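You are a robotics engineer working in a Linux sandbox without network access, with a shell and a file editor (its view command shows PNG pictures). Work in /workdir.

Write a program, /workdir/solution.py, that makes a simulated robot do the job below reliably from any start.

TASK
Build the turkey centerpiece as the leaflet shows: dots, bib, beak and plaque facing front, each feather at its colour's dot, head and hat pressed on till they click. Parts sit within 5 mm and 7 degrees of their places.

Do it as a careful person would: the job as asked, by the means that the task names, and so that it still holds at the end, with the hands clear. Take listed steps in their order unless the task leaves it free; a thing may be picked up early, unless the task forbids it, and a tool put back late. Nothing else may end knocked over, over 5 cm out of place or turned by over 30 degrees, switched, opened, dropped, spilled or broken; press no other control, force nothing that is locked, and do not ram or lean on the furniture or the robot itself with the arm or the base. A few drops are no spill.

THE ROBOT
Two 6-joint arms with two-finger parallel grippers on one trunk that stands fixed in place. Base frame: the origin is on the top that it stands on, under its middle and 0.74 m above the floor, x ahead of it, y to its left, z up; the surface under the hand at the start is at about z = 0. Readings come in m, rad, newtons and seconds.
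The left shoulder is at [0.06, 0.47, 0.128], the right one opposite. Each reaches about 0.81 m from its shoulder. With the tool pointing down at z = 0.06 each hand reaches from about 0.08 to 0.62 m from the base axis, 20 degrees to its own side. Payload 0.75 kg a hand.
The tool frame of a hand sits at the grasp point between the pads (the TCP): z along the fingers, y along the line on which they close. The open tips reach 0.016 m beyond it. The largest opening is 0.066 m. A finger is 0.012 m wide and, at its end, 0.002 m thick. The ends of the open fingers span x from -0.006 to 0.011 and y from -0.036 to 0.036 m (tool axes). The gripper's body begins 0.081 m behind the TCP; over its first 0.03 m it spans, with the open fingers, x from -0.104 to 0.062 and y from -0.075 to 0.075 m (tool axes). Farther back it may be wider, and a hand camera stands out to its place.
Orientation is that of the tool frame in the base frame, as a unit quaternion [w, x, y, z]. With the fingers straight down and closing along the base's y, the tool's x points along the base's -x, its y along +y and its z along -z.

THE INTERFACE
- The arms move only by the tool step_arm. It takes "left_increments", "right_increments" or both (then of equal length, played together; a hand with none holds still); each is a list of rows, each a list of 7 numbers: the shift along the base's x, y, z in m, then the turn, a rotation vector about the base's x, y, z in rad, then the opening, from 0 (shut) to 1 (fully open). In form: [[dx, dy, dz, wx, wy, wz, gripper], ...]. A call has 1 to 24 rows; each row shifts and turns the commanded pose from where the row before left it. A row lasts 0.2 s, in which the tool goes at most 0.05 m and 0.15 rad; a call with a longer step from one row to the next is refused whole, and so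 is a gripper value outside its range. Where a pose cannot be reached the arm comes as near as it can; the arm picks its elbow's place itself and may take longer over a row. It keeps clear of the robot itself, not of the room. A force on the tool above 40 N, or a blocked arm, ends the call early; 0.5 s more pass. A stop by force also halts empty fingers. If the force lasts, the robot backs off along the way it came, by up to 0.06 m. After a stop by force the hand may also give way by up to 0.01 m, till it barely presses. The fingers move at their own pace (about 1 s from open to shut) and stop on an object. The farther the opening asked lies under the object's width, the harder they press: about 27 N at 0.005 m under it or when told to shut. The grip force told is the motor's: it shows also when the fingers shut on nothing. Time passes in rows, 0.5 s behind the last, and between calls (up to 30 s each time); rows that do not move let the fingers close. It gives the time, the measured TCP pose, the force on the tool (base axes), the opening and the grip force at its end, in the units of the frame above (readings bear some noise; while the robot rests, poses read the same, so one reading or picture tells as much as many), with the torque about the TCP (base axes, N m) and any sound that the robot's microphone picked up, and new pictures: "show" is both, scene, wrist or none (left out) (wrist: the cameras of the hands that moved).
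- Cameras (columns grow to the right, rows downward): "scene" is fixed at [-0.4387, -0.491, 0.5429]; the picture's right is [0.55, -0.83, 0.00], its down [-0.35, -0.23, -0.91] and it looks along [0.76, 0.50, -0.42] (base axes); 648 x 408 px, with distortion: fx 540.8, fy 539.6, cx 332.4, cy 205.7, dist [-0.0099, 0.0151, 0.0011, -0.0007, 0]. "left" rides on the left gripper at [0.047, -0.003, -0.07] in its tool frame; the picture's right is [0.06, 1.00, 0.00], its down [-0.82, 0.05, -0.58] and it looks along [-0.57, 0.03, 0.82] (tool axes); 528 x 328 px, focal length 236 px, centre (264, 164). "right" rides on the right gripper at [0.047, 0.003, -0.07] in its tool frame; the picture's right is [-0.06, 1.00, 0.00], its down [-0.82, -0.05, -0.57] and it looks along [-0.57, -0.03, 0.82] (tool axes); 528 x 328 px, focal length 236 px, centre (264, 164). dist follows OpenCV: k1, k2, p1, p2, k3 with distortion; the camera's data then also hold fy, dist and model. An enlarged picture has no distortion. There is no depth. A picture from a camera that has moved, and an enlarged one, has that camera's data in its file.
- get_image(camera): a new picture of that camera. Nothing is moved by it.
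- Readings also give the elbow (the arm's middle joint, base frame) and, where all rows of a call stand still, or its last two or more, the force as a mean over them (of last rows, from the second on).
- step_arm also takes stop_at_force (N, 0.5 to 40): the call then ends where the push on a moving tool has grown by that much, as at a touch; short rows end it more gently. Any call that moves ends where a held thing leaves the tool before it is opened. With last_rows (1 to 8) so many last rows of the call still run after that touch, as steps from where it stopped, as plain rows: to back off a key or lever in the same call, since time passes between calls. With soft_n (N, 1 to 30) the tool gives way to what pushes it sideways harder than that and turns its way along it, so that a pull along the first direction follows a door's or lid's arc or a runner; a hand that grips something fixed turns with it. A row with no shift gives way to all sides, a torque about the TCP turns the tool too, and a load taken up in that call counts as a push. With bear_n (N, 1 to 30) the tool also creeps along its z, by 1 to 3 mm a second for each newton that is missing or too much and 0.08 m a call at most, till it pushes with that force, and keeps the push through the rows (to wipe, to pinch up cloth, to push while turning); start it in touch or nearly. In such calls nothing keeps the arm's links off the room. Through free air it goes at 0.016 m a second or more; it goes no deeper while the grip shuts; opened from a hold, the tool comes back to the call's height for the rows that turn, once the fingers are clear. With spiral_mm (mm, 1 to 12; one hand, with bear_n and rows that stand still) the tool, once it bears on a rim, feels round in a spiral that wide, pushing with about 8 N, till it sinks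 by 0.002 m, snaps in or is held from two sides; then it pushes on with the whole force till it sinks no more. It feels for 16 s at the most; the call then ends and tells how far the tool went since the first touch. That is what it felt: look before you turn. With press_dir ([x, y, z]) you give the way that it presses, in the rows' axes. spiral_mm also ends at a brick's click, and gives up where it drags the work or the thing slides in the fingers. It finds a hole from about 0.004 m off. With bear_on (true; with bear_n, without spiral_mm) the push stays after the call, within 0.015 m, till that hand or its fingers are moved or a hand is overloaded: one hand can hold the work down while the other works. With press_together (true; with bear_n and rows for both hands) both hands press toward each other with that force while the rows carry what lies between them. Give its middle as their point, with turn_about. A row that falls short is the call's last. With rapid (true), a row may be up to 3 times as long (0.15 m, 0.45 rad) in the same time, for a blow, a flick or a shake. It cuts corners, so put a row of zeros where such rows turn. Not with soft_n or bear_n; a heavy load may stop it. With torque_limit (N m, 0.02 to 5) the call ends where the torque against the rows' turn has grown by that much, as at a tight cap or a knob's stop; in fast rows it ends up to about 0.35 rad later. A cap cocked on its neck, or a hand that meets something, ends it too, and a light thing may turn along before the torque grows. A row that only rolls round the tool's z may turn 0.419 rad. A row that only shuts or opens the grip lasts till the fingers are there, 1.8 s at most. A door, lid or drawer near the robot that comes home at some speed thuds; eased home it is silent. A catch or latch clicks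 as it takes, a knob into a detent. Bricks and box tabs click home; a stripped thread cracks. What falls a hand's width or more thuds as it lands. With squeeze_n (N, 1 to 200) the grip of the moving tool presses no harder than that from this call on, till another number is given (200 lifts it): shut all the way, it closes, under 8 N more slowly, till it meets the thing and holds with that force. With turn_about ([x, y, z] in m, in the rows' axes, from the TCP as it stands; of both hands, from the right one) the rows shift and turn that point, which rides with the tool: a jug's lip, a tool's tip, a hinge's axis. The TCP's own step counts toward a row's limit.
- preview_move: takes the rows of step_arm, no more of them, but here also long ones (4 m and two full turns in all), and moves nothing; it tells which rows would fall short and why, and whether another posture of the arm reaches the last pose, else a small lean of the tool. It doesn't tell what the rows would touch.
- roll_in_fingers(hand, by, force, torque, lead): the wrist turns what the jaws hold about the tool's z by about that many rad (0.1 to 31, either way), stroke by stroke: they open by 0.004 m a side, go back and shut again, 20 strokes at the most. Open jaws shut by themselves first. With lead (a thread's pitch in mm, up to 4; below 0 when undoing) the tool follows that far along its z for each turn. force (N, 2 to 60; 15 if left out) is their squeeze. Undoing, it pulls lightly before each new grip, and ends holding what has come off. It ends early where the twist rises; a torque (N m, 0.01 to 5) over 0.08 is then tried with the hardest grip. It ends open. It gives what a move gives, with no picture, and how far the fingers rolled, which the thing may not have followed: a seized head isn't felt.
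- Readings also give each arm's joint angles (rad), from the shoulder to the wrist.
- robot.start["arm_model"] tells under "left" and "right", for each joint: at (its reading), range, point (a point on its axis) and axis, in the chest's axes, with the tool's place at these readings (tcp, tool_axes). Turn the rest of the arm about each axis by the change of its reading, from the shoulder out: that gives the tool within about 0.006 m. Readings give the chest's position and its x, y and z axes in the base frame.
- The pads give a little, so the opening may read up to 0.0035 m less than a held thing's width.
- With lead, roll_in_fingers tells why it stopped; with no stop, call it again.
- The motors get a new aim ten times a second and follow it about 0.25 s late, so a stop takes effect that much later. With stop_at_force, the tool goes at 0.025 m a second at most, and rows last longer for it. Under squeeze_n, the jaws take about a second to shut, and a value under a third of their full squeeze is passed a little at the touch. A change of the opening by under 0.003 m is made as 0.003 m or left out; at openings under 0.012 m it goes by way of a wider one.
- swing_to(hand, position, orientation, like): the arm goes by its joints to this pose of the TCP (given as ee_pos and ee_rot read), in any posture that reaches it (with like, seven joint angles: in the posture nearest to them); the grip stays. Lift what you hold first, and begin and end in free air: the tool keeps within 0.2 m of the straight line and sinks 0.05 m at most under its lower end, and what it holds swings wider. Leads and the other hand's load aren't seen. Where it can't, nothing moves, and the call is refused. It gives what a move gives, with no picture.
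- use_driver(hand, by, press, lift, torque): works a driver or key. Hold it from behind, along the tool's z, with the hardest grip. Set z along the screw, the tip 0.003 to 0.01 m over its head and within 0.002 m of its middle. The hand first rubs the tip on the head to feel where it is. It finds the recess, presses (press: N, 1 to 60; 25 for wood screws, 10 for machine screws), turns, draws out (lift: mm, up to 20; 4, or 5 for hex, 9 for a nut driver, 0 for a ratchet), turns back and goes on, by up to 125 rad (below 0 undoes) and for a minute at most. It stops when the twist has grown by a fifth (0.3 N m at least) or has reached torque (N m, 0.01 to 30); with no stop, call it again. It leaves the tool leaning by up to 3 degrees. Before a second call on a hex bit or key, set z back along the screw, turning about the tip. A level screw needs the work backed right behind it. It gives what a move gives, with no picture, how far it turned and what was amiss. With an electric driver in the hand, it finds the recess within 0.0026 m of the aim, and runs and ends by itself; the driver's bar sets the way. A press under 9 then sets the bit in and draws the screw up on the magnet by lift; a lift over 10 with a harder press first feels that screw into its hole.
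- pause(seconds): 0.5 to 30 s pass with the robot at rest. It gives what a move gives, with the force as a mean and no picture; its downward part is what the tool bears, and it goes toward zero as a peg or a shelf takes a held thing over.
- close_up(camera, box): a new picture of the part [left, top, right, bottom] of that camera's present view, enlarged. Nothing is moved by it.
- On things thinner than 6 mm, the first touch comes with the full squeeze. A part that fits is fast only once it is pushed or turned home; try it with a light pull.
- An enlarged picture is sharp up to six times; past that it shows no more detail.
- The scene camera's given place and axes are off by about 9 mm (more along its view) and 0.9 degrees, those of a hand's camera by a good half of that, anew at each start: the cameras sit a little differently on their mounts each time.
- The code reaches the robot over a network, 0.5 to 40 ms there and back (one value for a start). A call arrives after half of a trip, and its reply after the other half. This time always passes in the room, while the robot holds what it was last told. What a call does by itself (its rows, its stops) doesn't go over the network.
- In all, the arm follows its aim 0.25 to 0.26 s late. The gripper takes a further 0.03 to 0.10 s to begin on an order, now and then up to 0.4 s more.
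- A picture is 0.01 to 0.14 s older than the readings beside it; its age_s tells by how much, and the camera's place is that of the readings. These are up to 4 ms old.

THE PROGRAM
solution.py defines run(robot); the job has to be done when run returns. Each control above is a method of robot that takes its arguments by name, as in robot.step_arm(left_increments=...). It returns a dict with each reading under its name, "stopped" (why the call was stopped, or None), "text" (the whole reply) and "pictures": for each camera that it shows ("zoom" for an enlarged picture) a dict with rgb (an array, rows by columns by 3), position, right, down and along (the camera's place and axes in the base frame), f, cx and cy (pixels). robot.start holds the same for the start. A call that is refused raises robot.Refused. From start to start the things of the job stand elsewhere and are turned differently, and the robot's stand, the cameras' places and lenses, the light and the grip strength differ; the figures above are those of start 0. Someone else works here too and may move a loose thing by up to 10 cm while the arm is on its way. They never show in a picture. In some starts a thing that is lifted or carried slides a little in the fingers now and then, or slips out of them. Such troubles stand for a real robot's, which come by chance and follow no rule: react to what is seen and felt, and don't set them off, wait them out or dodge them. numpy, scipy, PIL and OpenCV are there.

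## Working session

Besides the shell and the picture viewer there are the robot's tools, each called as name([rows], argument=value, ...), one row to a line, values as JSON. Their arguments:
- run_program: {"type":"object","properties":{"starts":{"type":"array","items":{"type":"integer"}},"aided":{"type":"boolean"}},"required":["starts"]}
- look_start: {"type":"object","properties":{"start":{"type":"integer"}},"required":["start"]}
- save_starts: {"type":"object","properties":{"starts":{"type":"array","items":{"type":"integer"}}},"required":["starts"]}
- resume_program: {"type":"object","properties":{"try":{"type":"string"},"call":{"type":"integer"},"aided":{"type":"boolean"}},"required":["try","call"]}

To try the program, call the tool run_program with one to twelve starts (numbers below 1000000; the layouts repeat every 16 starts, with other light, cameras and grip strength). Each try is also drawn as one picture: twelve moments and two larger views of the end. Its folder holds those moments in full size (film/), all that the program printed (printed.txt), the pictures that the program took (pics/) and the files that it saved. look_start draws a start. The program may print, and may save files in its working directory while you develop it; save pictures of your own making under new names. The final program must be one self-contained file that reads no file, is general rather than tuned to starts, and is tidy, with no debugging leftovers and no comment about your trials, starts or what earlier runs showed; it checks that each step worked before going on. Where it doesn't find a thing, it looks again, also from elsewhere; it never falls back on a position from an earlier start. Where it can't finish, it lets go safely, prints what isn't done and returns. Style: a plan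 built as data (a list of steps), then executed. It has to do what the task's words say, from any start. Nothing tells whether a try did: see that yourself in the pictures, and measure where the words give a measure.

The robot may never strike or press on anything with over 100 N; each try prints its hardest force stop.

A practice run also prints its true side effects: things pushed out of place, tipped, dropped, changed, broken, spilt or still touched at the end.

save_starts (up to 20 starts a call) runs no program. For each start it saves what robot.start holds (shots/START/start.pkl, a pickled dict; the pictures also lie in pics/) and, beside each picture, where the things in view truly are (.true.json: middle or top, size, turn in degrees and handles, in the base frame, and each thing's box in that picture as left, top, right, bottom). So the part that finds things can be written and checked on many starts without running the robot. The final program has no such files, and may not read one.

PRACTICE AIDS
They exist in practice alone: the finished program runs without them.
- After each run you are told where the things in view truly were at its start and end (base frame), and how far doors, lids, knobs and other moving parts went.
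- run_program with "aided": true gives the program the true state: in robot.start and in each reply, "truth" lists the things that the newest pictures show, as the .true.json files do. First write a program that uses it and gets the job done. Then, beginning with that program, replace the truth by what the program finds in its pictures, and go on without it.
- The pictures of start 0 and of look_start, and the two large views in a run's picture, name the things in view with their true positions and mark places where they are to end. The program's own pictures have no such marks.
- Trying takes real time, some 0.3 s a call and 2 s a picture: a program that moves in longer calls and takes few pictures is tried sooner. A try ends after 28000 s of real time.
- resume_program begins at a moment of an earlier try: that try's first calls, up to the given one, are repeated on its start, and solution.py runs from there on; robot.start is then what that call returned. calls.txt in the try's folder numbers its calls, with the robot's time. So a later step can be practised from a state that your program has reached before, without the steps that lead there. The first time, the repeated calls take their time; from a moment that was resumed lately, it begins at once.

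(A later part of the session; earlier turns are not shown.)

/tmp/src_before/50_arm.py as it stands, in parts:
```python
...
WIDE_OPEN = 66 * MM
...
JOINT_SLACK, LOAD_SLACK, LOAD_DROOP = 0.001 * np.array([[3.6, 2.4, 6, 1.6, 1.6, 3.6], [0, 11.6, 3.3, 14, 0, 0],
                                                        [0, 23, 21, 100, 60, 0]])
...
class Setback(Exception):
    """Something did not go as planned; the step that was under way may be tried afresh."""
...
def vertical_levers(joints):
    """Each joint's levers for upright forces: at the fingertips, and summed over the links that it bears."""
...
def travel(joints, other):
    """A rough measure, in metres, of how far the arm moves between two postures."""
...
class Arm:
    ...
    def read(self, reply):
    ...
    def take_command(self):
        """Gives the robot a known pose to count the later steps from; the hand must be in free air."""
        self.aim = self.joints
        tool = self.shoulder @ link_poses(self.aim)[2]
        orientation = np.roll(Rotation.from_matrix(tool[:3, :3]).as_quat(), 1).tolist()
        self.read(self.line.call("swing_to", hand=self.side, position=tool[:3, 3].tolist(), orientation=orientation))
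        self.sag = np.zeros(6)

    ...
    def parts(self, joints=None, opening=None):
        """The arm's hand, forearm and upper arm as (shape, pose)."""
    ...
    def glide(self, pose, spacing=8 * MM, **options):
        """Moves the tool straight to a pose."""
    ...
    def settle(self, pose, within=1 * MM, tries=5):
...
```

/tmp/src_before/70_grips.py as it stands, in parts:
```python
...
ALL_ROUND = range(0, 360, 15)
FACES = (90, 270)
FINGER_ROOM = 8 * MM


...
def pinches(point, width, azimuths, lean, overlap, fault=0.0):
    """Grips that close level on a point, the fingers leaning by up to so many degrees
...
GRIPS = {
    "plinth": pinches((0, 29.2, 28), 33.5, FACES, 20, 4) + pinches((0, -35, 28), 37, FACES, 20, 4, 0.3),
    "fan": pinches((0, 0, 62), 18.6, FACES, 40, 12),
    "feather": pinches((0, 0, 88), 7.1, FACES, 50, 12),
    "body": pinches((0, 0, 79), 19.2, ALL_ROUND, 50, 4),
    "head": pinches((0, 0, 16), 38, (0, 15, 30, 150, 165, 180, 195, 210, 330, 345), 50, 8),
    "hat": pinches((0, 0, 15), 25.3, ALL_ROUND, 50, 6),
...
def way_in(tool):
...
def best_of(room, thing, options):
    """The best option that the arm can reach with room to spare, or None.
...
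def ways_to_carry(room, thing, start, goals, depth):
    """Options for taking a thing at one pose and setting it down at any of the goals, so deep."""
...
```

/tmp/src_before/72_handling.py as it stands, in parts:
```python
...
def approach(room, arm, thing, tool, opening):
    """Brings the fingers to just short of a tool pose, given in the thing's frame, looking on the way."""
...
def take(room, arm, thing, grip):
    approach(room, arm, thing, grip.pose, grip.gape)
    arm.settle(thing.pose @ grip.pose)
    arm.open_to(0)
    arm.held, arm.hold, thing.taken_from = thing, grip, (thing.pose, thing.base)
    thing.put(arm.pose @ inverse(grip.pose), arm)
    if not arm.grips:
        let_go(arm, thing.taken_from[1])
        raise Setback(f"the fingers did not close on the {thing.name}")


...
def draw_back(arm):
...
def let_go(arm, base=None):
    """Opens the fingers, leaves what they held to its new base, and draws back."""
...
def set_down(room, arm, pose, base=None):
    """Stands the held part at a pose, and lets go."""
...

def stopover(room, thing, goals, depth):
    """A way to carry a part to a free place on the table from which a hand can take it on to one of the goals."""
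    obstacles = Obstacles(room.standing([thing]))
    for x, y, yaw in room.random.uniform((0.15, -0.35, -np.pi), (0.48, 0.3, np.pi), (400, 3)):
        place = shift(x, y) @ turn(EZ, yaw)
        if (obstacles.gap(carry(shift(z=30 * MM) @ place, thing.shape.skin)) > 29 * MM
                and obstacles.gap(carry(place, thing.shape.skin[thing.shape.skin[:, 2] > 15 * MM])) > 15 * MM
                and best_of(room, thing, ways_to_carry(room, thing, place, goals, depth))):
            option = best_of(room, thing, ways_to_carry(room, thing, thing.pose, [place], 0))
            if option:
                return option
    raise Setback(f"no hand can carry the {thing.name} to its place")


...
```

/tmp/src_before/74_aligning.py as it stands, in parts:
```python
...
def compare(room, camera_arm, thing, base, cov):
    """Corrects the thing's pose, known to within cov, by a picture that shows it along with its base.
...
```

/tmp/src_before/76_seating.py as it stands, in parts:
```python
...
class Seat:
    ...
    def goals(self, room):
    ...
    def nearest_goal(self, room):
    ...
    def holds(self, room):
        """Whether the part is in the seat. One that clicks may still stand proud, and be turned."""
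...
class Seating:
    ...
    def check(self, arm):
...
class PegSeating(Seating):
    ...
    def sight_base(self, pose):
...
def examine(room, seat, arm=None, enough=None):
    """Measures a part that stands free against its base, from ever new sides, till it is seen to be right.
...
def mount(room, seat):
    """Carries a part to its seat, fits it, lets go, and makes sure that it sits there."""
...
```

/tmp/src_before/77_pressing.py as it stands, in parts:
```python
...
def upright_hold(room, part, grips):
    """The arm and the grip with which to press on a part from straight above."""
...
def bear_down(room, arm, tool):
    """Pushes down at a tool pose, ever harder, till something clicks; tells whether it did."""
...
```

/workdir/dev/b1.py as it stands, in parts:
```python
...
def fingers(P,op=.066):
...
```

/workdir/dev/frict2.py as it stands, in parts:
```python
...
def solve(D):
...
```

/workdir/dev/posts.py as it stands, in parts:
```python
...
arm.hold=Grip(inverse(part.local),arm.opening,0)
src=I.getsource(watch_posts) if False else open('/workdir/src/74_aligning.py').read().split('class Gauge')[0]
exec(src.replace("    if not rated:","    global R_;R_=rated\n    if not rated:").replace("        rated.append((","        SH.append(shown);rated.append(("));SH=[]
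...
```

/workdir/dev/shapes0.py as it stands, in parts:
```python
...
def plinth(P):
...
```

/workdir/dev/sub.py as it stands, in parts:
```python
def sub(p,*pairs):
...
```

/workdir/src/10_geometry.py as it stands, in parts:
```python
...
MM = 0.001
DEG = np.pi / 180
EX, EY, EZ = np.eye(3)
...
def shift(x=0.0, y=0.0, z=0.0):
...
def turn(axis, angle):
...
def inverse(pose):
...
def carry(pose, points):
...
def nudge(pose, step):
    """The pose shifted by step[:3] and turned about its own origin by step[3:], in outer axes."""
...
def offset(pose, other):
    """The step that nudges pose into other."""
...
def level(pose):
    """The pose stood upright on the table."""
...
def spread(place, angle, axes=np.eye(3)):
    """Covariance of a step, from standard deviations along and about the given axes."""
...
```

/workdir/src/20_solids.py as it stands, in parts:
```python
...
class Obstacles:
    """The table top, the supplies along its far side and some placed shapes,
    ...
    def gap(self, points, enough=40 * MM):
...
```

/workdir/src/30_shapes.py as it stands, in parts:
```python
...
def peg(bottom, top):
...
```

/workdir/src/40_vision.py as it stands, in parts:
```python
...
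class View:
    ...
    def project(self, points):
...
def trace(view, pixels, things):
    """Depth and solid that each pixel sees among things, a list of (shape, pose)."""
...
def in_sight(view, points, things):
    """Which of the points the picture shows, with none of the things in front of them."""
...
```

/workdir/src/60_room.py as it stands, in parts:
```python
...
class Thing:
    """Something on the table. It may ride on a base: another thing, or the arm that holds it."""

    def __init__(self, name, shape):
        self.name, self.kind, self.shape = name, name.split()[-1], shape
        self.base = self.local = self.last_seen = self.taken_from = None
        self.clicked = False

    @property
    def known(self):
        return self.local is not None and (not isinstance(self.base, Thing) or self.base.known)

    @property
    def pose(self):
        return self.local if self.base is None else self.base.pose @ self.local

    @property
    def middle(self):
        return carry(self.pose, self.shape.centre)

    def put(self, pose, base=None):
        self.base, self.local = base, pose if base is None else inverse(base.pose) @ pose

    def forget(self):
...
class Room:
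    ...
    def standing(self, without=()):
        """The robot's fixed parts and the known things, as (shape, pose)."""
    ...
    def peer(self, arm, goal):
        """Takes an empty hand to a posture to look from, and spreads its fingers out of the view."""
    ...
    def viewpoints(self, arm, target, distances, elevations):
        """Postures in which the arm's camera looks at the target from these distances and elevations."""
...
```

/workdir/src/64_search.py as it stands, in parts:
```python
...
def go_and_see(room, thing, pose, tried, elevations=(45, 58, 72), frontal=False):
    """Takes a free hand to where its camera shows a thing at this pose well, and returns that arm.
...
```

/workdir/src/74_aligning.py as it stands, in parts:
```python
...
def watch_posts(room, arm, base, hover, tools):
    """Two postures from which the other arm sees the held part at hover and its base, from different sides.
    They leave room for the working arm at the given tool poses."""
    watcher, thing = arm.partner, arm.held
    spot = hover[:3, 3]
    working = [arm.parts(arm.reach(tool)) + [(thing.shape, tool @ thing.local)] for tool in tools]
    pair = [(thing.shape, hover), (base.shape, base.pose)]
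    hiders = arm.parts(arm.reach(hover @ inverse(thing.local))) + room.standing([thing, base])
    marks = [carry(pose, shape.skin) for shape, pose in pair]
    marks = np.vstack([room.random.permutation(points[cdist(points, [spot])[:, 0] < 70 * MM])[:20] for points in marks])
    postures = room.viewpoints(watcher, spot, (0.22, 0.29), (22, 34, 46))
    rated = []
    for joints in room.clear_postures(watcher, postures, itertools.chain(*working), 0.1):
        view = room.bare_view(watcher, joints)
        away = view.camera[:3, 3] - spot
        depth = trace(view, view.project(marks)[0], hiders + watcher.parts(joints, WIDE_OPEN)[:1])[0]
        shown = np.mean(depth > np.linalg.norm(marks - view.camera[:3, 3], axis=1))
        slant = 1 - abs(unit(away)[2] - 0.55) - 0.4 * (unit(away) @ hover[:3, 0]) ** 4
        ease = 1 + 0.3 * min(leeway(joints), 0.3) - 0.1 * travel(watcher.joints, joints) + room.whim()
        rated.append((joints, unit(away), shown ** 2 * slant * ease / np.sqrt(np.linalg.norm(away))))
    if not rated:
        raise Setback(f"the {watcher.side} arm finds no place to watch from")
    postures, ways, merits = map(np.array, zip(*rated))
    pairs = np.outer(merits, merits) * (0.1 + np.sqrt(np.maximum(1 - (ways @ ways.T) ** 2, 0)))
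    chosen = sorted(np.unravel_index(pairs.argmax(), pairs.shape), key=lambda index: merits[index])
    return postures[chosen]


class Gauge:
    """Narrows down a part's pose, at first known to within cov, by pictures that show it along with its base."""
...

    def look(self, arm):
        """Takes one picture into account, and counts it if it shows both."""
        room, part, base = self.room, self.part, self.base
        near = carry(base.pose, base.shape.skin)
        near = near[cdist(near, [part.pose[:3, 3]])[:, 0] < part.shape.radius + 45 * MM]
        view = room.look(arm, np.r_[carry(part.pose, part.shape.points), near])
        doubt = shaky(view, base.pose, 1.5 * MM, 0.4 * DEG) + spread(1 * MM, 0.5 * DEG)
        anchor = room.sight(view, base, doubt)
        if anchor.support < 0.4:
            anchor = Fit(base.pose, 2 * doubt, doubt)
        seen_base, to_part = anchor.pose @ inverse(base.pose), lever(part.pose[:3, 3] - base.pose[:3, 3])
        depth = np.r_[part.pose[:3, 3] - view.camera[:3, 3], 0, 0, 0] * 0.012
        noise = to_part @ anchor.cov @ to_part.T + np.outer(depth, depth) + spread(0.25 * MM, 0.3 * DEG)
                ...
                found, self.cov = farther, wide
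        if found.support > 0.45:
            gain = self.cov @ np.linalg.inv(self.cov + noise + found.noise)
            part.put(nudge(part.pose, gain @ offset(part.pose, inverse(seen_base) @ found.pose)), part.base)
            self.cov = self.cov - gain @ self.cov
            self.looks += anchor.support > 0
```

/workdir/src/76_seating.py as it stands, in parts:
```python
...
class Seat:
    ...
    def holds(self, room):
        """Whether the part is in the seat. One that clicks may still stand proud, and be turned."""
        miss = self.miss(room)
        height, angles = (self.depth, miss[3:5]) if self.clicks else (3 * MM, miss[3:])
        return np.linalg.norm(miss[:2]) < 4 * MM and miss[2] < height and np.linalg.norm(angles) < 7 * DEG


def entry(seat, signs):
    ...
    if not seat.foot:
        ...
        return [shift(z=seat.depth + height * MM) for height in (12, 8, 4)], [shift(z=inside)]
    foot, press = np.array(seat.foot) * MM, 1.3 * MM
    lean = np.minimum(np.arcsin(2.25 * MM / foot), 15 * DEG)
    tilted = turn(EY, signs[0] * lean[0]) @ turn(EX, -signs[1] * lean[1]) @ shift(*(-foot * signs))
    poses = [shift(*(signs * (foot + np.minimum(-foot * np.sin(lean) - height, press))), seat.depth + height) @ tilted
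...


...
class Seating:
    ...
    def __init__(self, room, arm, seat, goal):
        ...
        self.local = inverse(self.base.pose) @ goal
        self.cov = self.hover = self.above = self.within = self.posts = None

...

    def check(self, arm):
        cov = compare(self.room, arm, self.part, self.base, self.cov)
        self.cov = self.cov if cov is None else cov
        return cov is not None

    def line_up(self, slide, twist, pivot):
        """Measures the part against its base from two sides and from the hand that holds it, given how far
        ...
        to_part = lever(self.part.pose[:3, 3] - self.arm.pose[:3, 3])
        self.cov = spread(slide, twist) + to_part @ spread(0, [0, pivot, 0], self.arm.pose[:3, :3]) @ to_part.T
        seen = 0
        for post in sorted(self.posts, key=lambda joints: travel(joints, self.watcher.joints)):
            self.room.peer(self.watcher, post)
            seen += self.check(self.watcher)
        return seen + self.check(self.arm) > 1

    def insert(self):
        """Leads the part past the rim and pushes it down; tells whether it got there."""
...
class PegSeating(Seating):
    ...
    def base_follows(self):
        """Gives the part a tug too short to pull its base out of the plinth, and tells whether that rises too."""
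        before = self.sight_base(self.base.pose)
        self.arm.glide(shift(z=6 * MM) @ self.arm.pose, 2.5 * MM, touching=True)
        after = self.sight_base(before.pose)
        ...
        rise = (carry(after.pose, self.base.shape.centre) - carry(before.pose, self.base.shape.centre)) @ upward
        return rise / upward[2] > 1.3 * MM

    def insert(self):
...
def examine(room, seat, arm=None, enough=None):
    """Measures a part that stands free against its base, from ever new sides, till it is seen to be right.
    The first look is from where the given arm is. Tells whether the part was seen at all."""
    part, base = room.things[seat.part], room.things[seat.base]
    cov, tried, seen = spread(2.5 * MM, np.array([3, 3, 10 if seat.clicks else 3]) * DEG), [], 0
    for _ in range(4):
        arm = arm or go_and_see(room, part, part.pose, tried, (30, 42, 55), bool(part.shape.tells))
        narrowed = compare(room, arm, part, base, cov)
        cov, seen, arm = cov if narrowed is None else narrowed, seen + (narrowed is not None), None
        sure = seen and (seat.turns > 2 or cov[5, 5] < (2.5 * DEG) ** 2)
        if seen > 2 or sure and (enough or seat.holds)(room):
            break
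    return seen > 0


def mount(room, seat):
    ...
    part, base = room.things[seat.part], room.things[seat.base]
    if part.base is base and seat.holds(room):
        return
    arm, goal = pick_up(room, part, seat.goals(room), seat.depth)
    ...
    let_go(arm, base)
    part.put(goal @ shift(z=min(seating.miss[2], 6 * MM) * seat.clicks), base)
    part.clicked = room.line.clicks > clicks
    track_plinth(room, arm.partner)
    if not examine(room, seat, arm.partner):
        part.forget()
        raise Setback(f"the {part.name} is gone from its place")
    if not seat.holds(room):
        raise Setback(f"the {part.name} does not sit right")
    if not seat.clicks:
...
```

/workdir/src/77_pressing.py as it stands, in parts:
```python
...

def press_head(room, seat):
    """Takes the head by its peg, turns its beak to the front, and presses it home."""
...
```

View /workdir/pics/a.png

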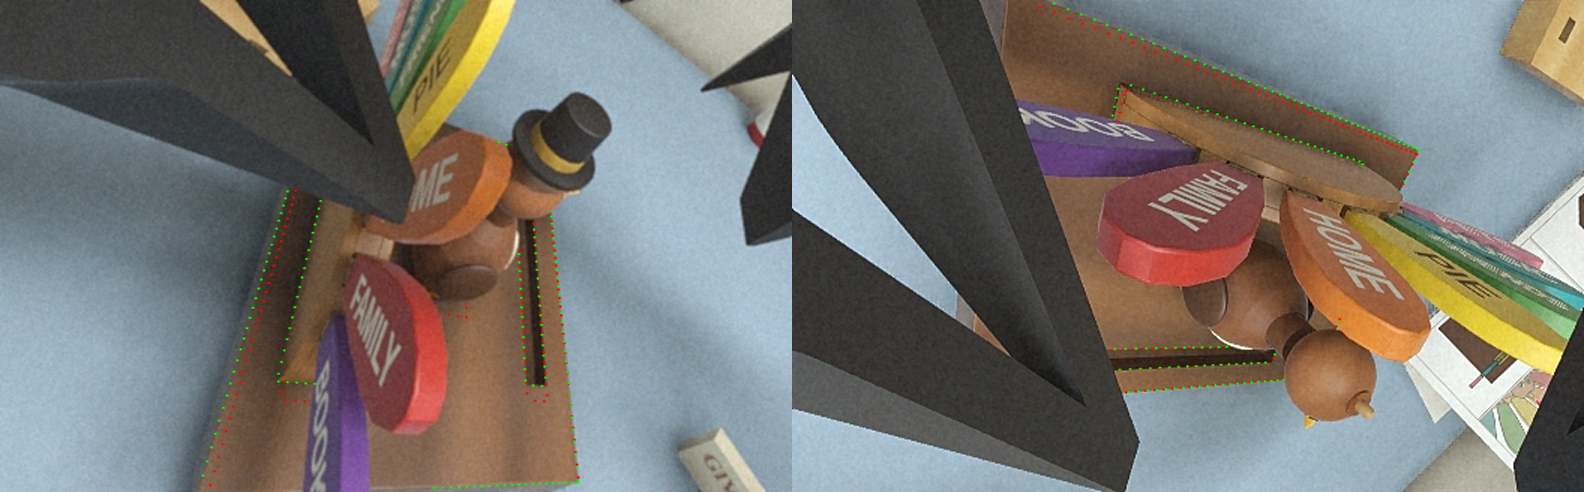

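```bash
cd /workdir && cat > /tmp/ed.py <<'EOF'
exec(open('/workdir/dev/sub.py').read())
# ---- arm
sub('src/50_arm.py','''        self.aim = self.joints
        tool = self.shoulder''','''        self.aim = self.joints + LOAD_DROOP * vertical_levers(self.joints)[1]
        tool = self.shoulder''')
sub('src/60_room.py','self.base = self.local = self.last_seen = self.taken_from = None','self.base = self.local = self.last_seen = self.home = None')
# ---- grips
sub('src/70_grips.py','''    "head": pinches((0, 0, 16), 38, (0, 15, 30, 150, 165, 180, 195, 210, 330, 345), 50, 8),''',
'''    "head": pinches((0, 0, 16), 37, HEAD_FLATS, 50, 8),''',
'''FACES = (90, 270)
''','''FACES = (90, 270)
HEAD_FLATS = (15, 165, 195, 345)  # the head has twelve sides, and rolls in a grip on its corners
''')
# ---- handling
sub('src/72_handling.py','''    arm.held, arm.hold, thing.taken_from = thing, grip, (thing.pose, thing.base)
    thing.put(arm.pose @ inverse(grip.pose), arm)
    if not arm.grips:
        let_go(arm, thing.taken_from[1])
''','''    arm.held, arm.hold, base = thing, grip, thing.base
    if base is None or base.kind == "holder":
        thing.home = thing.pose, base
    thing.put(arm.pose @ inverse(grip.pose), arm)
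    if not arm.grips:
        let_go(arm, base)
''',
'''def stopover(room, thing, goals, depth):
    """A way to carry a part to a free place on the table from which a hand can take it on to one of the goals."""
    obstacles = Obstacles(room.standing([thing]))
    for x, y, yaw in room.random.uniform((0.15, -0.35, -np.pi), (0.48, 0.3, np.pi), (400, 3)):
        place = shift(x, y) @ turn(EZ, yaw)
        if (obstacles.gap(carry(shift(z=30 * MM) @ place, thing.shape.skin)) > 29 * MM
                and obstacles.gap(carry(place, thing.shape.skin[thing.shape.skin[:, 2] > 15 * MM])) > 15 * MM
                and best_of(room, thing, ways_to_carry(room, thing, place, goals, depth))):
            option''','''def free_places(room, thing):
    """Poses on the table, at random, that leave room all round the thing."""
    obstacles, skin = Obstacles(room.standing([thing])), thing.shape.skin
    for x, y, yaw in room.random.uniform((0.15, -0.35, -np.pi), (0.48, 0.3, np.pi), (400, 3)):
        place = shift(x, y) @ turn(EZ, yaw)
        if (obstacles.gap(carry(shift(z=30 * MM) @ place, skin)) > 29 * MM
                and obstacles.gap(carry(place, skin[skin[:, 2] > 15 * MM])) > 15 * MM):
            yield place


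def put_back(room, arm):
    """Stands the held part where it came from, or else at a free place."""
    thing = arm.held
    for place, base in itertools.chain([thing.home], zip(free_places(room, thing), itertools.repeat(None))):
        if best_of(room, thing, [(arm, arm.hold, way_in(place @ inverse(thing.local)))]):
            return set_down(room, arm, place, base)
    raise Setback(f"there is no place to put the {thing.name} down")


def stopover(room, thing, goals, depth):
    """A way to carry a part to a free place on the table from which a hand can take it on to one of the goals."""
    for place in free_places(room, thing):
        if best_of(room, thing, ways_to_carry(room, thing, place, goals, depth)):
            option''')
# ---- posts
sub('src/74_aligning.py','''    """Two postures from which the other arm sees the held part at hover and its base, from different sides.
    They leave room for the working arm at the given tool poses."""
    watcher, thing = arm.partner, arm.held
    spot = hover[:3, 3]
''','''    """Two postures from which the other arm sees the held part at hover and its base from different sides,
    the clearer view last. They leave room for the working arm at the given tool poses."""
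    watcher, thing, spot = arm.partner, arm.held, hover[:3, 3]
''','''    pair = [(thing.shape, hover), (base.shape, base.pose)]
''','','''    marks = [carry(pose, shape.skin) for shape, pose in pair]
    marks = np.vstack([room.random.permutation(points[cdist(points, [spot])[:, 0] < 70 * MM])[:20] for points in marks])
    postures = room.viewpoints(watcher, spot, (0.22, 0.29), (22, 34, 46))
''','''    marks = carry(hover, thing.shape.skin), carry(base.pose, base.shape.skin)
    marks = np.vstack([room.random.choice(points[cdist(points, [spot])[:, 0] < 70 * MM], 60) for points in marks])
    postures = room.viewpoints(watcher, spot, (0.22, 0.29), (22, 34, 46, 58))
''','''        depth = trace(view, view.project(marks)[0], hiders + watcher.parts(joints, WIDE_OPEN)[:1])[0]
        shown = np.mean(depth > np.linalg.norm(marks - view.camera[:3, 3], axis=1))
''','''        shown = in_sight(view, marks, hiders + view.arms[:1]).reshape(2, -1).mean(1).prod()
''','shown ** 2 * slant','shown ** 1.4 * slant',
'''found.support > 0.45:
            gain''','''found.support > 0.45:
            gain''','self.looks += anchor.support > 0','self.looks += anchor.support > 0 and found.support > 0.6')
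s=open('src/74_aligning.py').read()
s=s.replace('''    def look(self, arm):
        """Takes one''','''    @property
    def doubt(self):
        """The standard deviation of the part's place, in the level direction that is least well known."""
        return np.sqrt(np.linalg.eigvalsh(self.cov[:2, :2]).max()) if self.looks else np.inf

    def look(self, arm):
        """Takes one''')
open('src/74_aligning.py','w').write(s)
# ---- seating
sub('src/76_seating.py','''        """Whether the part is in the seat. One that clicks may still stand proud, and be turned."""
        miss = self.miss(room)
        height, angles = (self.depth, miss[3:5]) if self.clicks else (3 * MM, miss[3:])
        return np.linalg.norm(miss[:2]) < 4 * MM and miss[2] < height and np.linalg.norm(angles) < 7 * DEG
''','''        """Whether the part is all the way in the seat, and straight."""
        miss = self.miss(room)
        angles = miss[3:5] if self.turns > 2 else miss[3:]
        return np.linalg.norm(miss[:2]) < 4.5 * MM and miss[2] < 3.5 * MM and np.linalg.norm(angles) < 6.5 * DEG

    def bears(self, room):
        """Whether the part is in the seat, or, if it has yet to click, rests on its peg."""
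        miss = self.miss(room)
        on_peg = np.linalg.norm(miss[:2]) < 4 * MM and miss[2] < self.depth + 2 * MM and np.linalg.norm(miss[3:5]) < 15 * DEG
        return room.things[self.part].base is room.things[self.base] and (on_peg if self.clicks else self.holds(room))
''','''    foot, press = np.array(seat.foot) * MM, 1.3 * MM
    lean = np.minimum(np.arcsin(2.25 * MM / foot), 15 * DEG)
''','''    foot = np.array(seat.foot) * MM
    lean, press = np.minimum(np.arcsin(2 * MM / foot + 0.028), 15 * DEG), 1.2 * MM + foot / 60
''','''    if found.support > 0.45:
        plinth.put(level(found.pose))
''','''    if found.support > 0.45:
        plinth.put(level(nudge(plinth.pose, cov @ np.linalg.solve(cov + found.noise, offset(plinth.pose, found.pose)))))
''','self.cov = self.hover = self.above','self.hover = self.above','''    def check(self, arm):
        cov = compare(self.room, arm, self.part, self.base, self.cov)
        self.cov = self.cov if cov is None else cov
        return cov is not None

''','','''        self.cov = spread(slide, twist) + to_part @ spread(0, [0, pivot, 0], self.arm.pose[:3, :3]) @ to_part.T
        seen = 0
        for post in sorted(self.posts, key=lambda joints: travel(joints, self.watcher.joints)):
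            self.room.peer(self.watcher, post)
            seen += self.check(self.watcher)
        return seen + self.check(self.arm) > 1
''','''        cov = spread(slide, twist) + to_part @ spread(0, [0, pivot, 0], self.arm.pose[:3, :3]) @ to_part.T
        gauge = Gauge(self.room, self.part, self.base, cov)
        for post in sorted(self.posts, key=lambda joints: travel(joints, self.watcher.joints)):
            self.room.peer(self.watcher, post)
            gauge.look(self.watcher)
        gauge.look(self.arm)
        return gauge.doubt < 1.5 * MM
''','''        before = self.sight_base(self.base.pose)
''','''        self.room.peer(self.watcher, self.posts[-1])
        before = self.sight_base(self.base.pose)
''','''        return rise / upward[2] > 1.3 * MM
''','''        return rise / upward[2] > 1.5 * MM and after.support > max(0.5, before.support - 0.1)
''','''    cov, tried, seen = spread(2.5 * MM, np.array([3, 3, 10 if seat.clicks else 3]) * DEG), [], 0
    for _ in range(4):
        arm = arm or go_and_see(room, part, part.pose, tried, (30, 42, 55), bool(part.shape.tells))
        narrowed = compare(room, arm, part, base, cov)
        cov, seen, arm = cov if narrowed is None else narrowed, seen + (narrowed is not None), None
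        sure = seen and (seat.turns > 2 or cov[5, 5] < (2.5 * DEG) ** 2)
        if seen > 2 or sure and (enough or seat.holds)(room):
            break
    return seen > 0
''','''    gauge, tried = Gauge(room, part, base, spread(2.5 * MM, np.array([3, 3, 10 if seat.clicks else 3]) * DEG)), []
    for _ in range(5):
        gauge.look(arm or go_and_see(room, part, part.pose, tried, (30, 42, 55), bool(part.shape.tells)))
        arm, sure = None, gauge.looks and (seat.turns > 2 or gauge.cov[5, 5] < (2.5 * DEG) ** 2)
        if gauge.looks > 2 or sure and (enough or seat.holds)(room):
            break
    if not gauge.looks:
        part.forget()
        raise Setback(f"the {part.name} is gone from its place")
''','''    The first look is from where the given arm is. Tells whether the part was seen at all."""''','''    The first look is from where the given arm is."""''',
'''    if part.base is base and seat.holds(room):
''','''    if seat.bears(room):
''','part.put(goal @ shift(z=min','part.put(seating.goal @ shift(z=min',
'''    if not examine(room, seat, arm.partner):
        part.forget()
        raise Setback(f"the {part.name} is gone from its place")
    if not seat.holds(room):
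''','''    examine(room, seat, arm.partner, seat.bears)
    if not seat.bears(room):
''')
s=open('src/77_pressing.py').read()
s=s[:s.index('def press_head')]+'''def turn_straight(room, seat, arm, grip, press):
    """Takes hold of a part that is on its peg, sets it straight, and if need be presses it home."""
    part, height = room.things[seat.part], seat.miss(room)[2]
    take(room, arm, part, grip)
    try:
        miss = seat.miss(room)
        arm.glide(part.pose @ nudge(np.eye(4), np.r_[0, 0, 0, -miss[3:]]) @ grip.pose, touching=True)
        part.clicked = part.clicked or press and bear_down(room, arm, shift(z=-height) @ arm.pose)
    finally:
        let_go(arm, room.things[seat.base])
    part.put(seat.nearest_goal(room) @ shift(z=0 if part.clicked else height), part.base)


def press_head(room, seat):
    """Turns the head by its cheeks till the beak is to the front, and presses it home by its peg."""
    head = room.things[seat.part]

    def straight(_):
        return np.linalg.norm(seat.miss(room)[3:]) < 4 * DEG

    mount(room, seat)
    for rounds in range(5):
        if head.clicked and seat.holds(room) and (straight(room) or rounds > 2):
            return
        if abs(seat.miss(room)[5]) > 3 * DEG and (head.clicked or rounds < 2):
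            option = best_of(room, head, [(arm, grip, way_in(head.pose @ grip.pose))
                                          for arm in room.arms for grip in GRIPS["head"]])
        else:
            option = None
        hold = option[:2] if option else upright_hold(room, head, pinches((0, 0, 39), 5, ALL_ROUND, 10, 2.3))
        turn_straight(room, seat, *hold, press=not option)
        examine(room, seat, enough=straight)
        head.clicked = head.clicked or not option and seat.miss(room)[2] < 1.5 * MM
    raise Setback("the head does not click home with its beak to the front")


def press_hat(room, seat):
    """Presses on the hat's crown with shut fingers."""
    hat, crown = room.things[seat.part], room.things[seat.part].shape.points[:, 2].max()
    mount(room, seat)
    if not (hat.clicked and seat.holds(room)):
        arm, grip = upright_hold(room, hat, pinches((0, 0, crown / MM), -16, ALL_ROUND, 10, -1))
        approach(room, arm, hat, grip.pose, 0)
        arm.settle(shift(z=3 * MM) @ hat.pose @ grip.pose)
        hat.clicked = bear_down(room, arm, shift(z=-2 * MM) @ hat.pose @ grip.pose) or hat.clicked
        draw_back(arm)
        examine(room, seat)
        hat.clicked = hat.clicked or room.setbacks > 0 and seat.miss(room)[2] < 0.7 * MM
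    if not (hat.clicked and seat.holds(room)):
        raise Setback("the hat does not click home")
'''
open('src/77_pressing.py','w').write(s)
EOF
python3 /tmp/ed.py; grep -h "plinth sup" runs/022_*/dev.txt runs/021_start[345]/dev.txt | awk -F'[][]' '{split($4,a," "); d=sqrt(a[1]^2+a[2]^2); h[int(d)]++} END{for(k=0;k<15;k++) printf "%d:%d ",k,h[k]; print ""}'
```

```text
0:52 1:38 2:24 3:8 4:4 5:3 6:1 7:0 8:1 9:0 10:0 11:0 12:0 13:0 14:0 
```

```bash
cd /workdir && ls && wc -l src/*.py && cat build.sh && cat src/80_plan.py
```

```text
build.sh
dev
mont.py
pics
runs
shots
show_layouts.py
solution.py
src
start0
   105 src/10_geometry.py
   140 src/20_solids.py
   128 src/30_shapes.py
   265 src/40_vision.py
    19 src/42_paints.py
   206 src/50_arm.py
   213 src/60_room.py
    81 src/62_calibration.py
   219 src/64_search.py
    87 src/70_grips.py
   115 src/72_handling.py
    64 src/74_aligning.py
   217 src/76_seating.py
    75 src/77_pressing.py
   106 src/78_plinth.py
    92 src/80_plan.py
  2132 total
#!/bin/bash
# build.sh [dev files...]: solution.py = src + optional dev files
cd /workdir; cat src/*.py "$@" > solution.py; python3 -c "import ast;ast.parse(open('solution.py').read())"


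# ---------------------------------------------------------------- the plan, and carrying it out

TRIES_PER_STEP = 5


@dataclass
class Step:
    job: str
    action: object
    arguments: tuple = ()


def inspect(room, seats):
    """Looks the finished turkey over, part by part."""
    plinth = room.things["plinth"]
    arm = go_and_see(room, plinth, plinth.pose, [], (35, 45), frontal=True)
    track_plinth(room, arm)
    amiss = [seat.part for seat in seats if not (examine(room, seat, arm) and seat.holds(room))]
    if amiss:
        raise Setback("out of place: " + ", ".join(amiss))


def clear_hands(room):
    for arm in room.arms:
        room.park(arm)


def make_plan():
    """The leaflet's steps in its order, with what has to come before and after them."""
    fan = Seat("fan", "plinth", shift(0, 56 * MM, 21 * MM), 11 * MM, foot=(66, 9.3))
    feathers = [Seat(f"{colour} feather", "fan", fan_spoke(colour) @ shift(z=43 * MM), 23 * MM, turns=2)
                for colour in ("yellow", "green", "orange", "red", "purple", "teal", "pink")]
    body = Seat("body", "plinth", shift(0, -2 * MM, 21 * MM), 11 * MM, foot=(20, 14))
    head = Seat("head", "body", shift(z=84 * MM), 7 * MM, clicks=True)
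    hat = Seat("hat", "head", shift(z=35.7 * MM), 7 * MM, turns=24, clicks=True)
    plaque = Seat("plaque", "plinth", shift(0, -60 * MM, 21 * MM), 11 * MM, foot=(60, 6))
    seats = [fan, *feathers, body, head, hat, plaque]
    return [
        Step("learn how the arms and cameras err", calibrate),
        Step("find the kit", find_missing),
        Step("turn the plinth to where both hands reach it", place_plinth, (seats,)),
        *[Step(f"fit the {seat.part}", mount, (seat,)) for seat in (fan, *feathers, body)],
        Step("set the head on", mount, (head,)),
        Step("press the head home", press_head, (head,)),
        Step("set the hat on", mount, (hat,)),
        Step("press the hat home", press_hat, (hat,)),
        Step("fit the plaque", mount, (plaque,)),
        Step("look the turkey over", inspect, (seats,)),
        Step("take the hands away", clear_hands),
    ]


def free_hands(room, keep_feathers):
    """After a setback: gets the hands clear of the work, and puts back what they hold."""
    for arm in room.arms:
        if arm.held and not arm.grips:
            arm.held.forget()
            arm.held = None
        if arm.margins(arm.joints, room.obstacles(arm), arm.opening)[0] < 8 * MM:
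            with suppress(Setback):
                lift(arm) if arm.held else draw_back(arm)
        arm.take_command()
        if arm.held and not (keep_feathers and arm.held.kind == "feather"):
            set_down(room, arm, *arm.held.taken_from)


def carry_out(room, step):
    """Does one step, afresh after each setback; tells whether it got done."""
    for room.setbacks in range(TRIES_PER_STEP):
        try:
            if room.setbacks:
                free_hands(room, keep_feathers=True)
                if step.action is not calibrate:
                    find_missing(room)
            step.action(room, *step.arguments)
            return True
        except Setback as setback:
            print(f"Setback at '{step.job}': {setback}.")
    return False


def run(robot):
    room, plan = Room(robot), make_plan()
    undone = list(itertools.dropwhile(lambda step: carry_out(room, step), plan))
    if undone:
        with suppress(Setback):
            free_hands(room, keep_feathers=False)
        with suppress(Setback):
            clear_hands(room)
    print("Not done: " + "; ".join(step.job for step in undone) if undone else "The turkey is built.")
```

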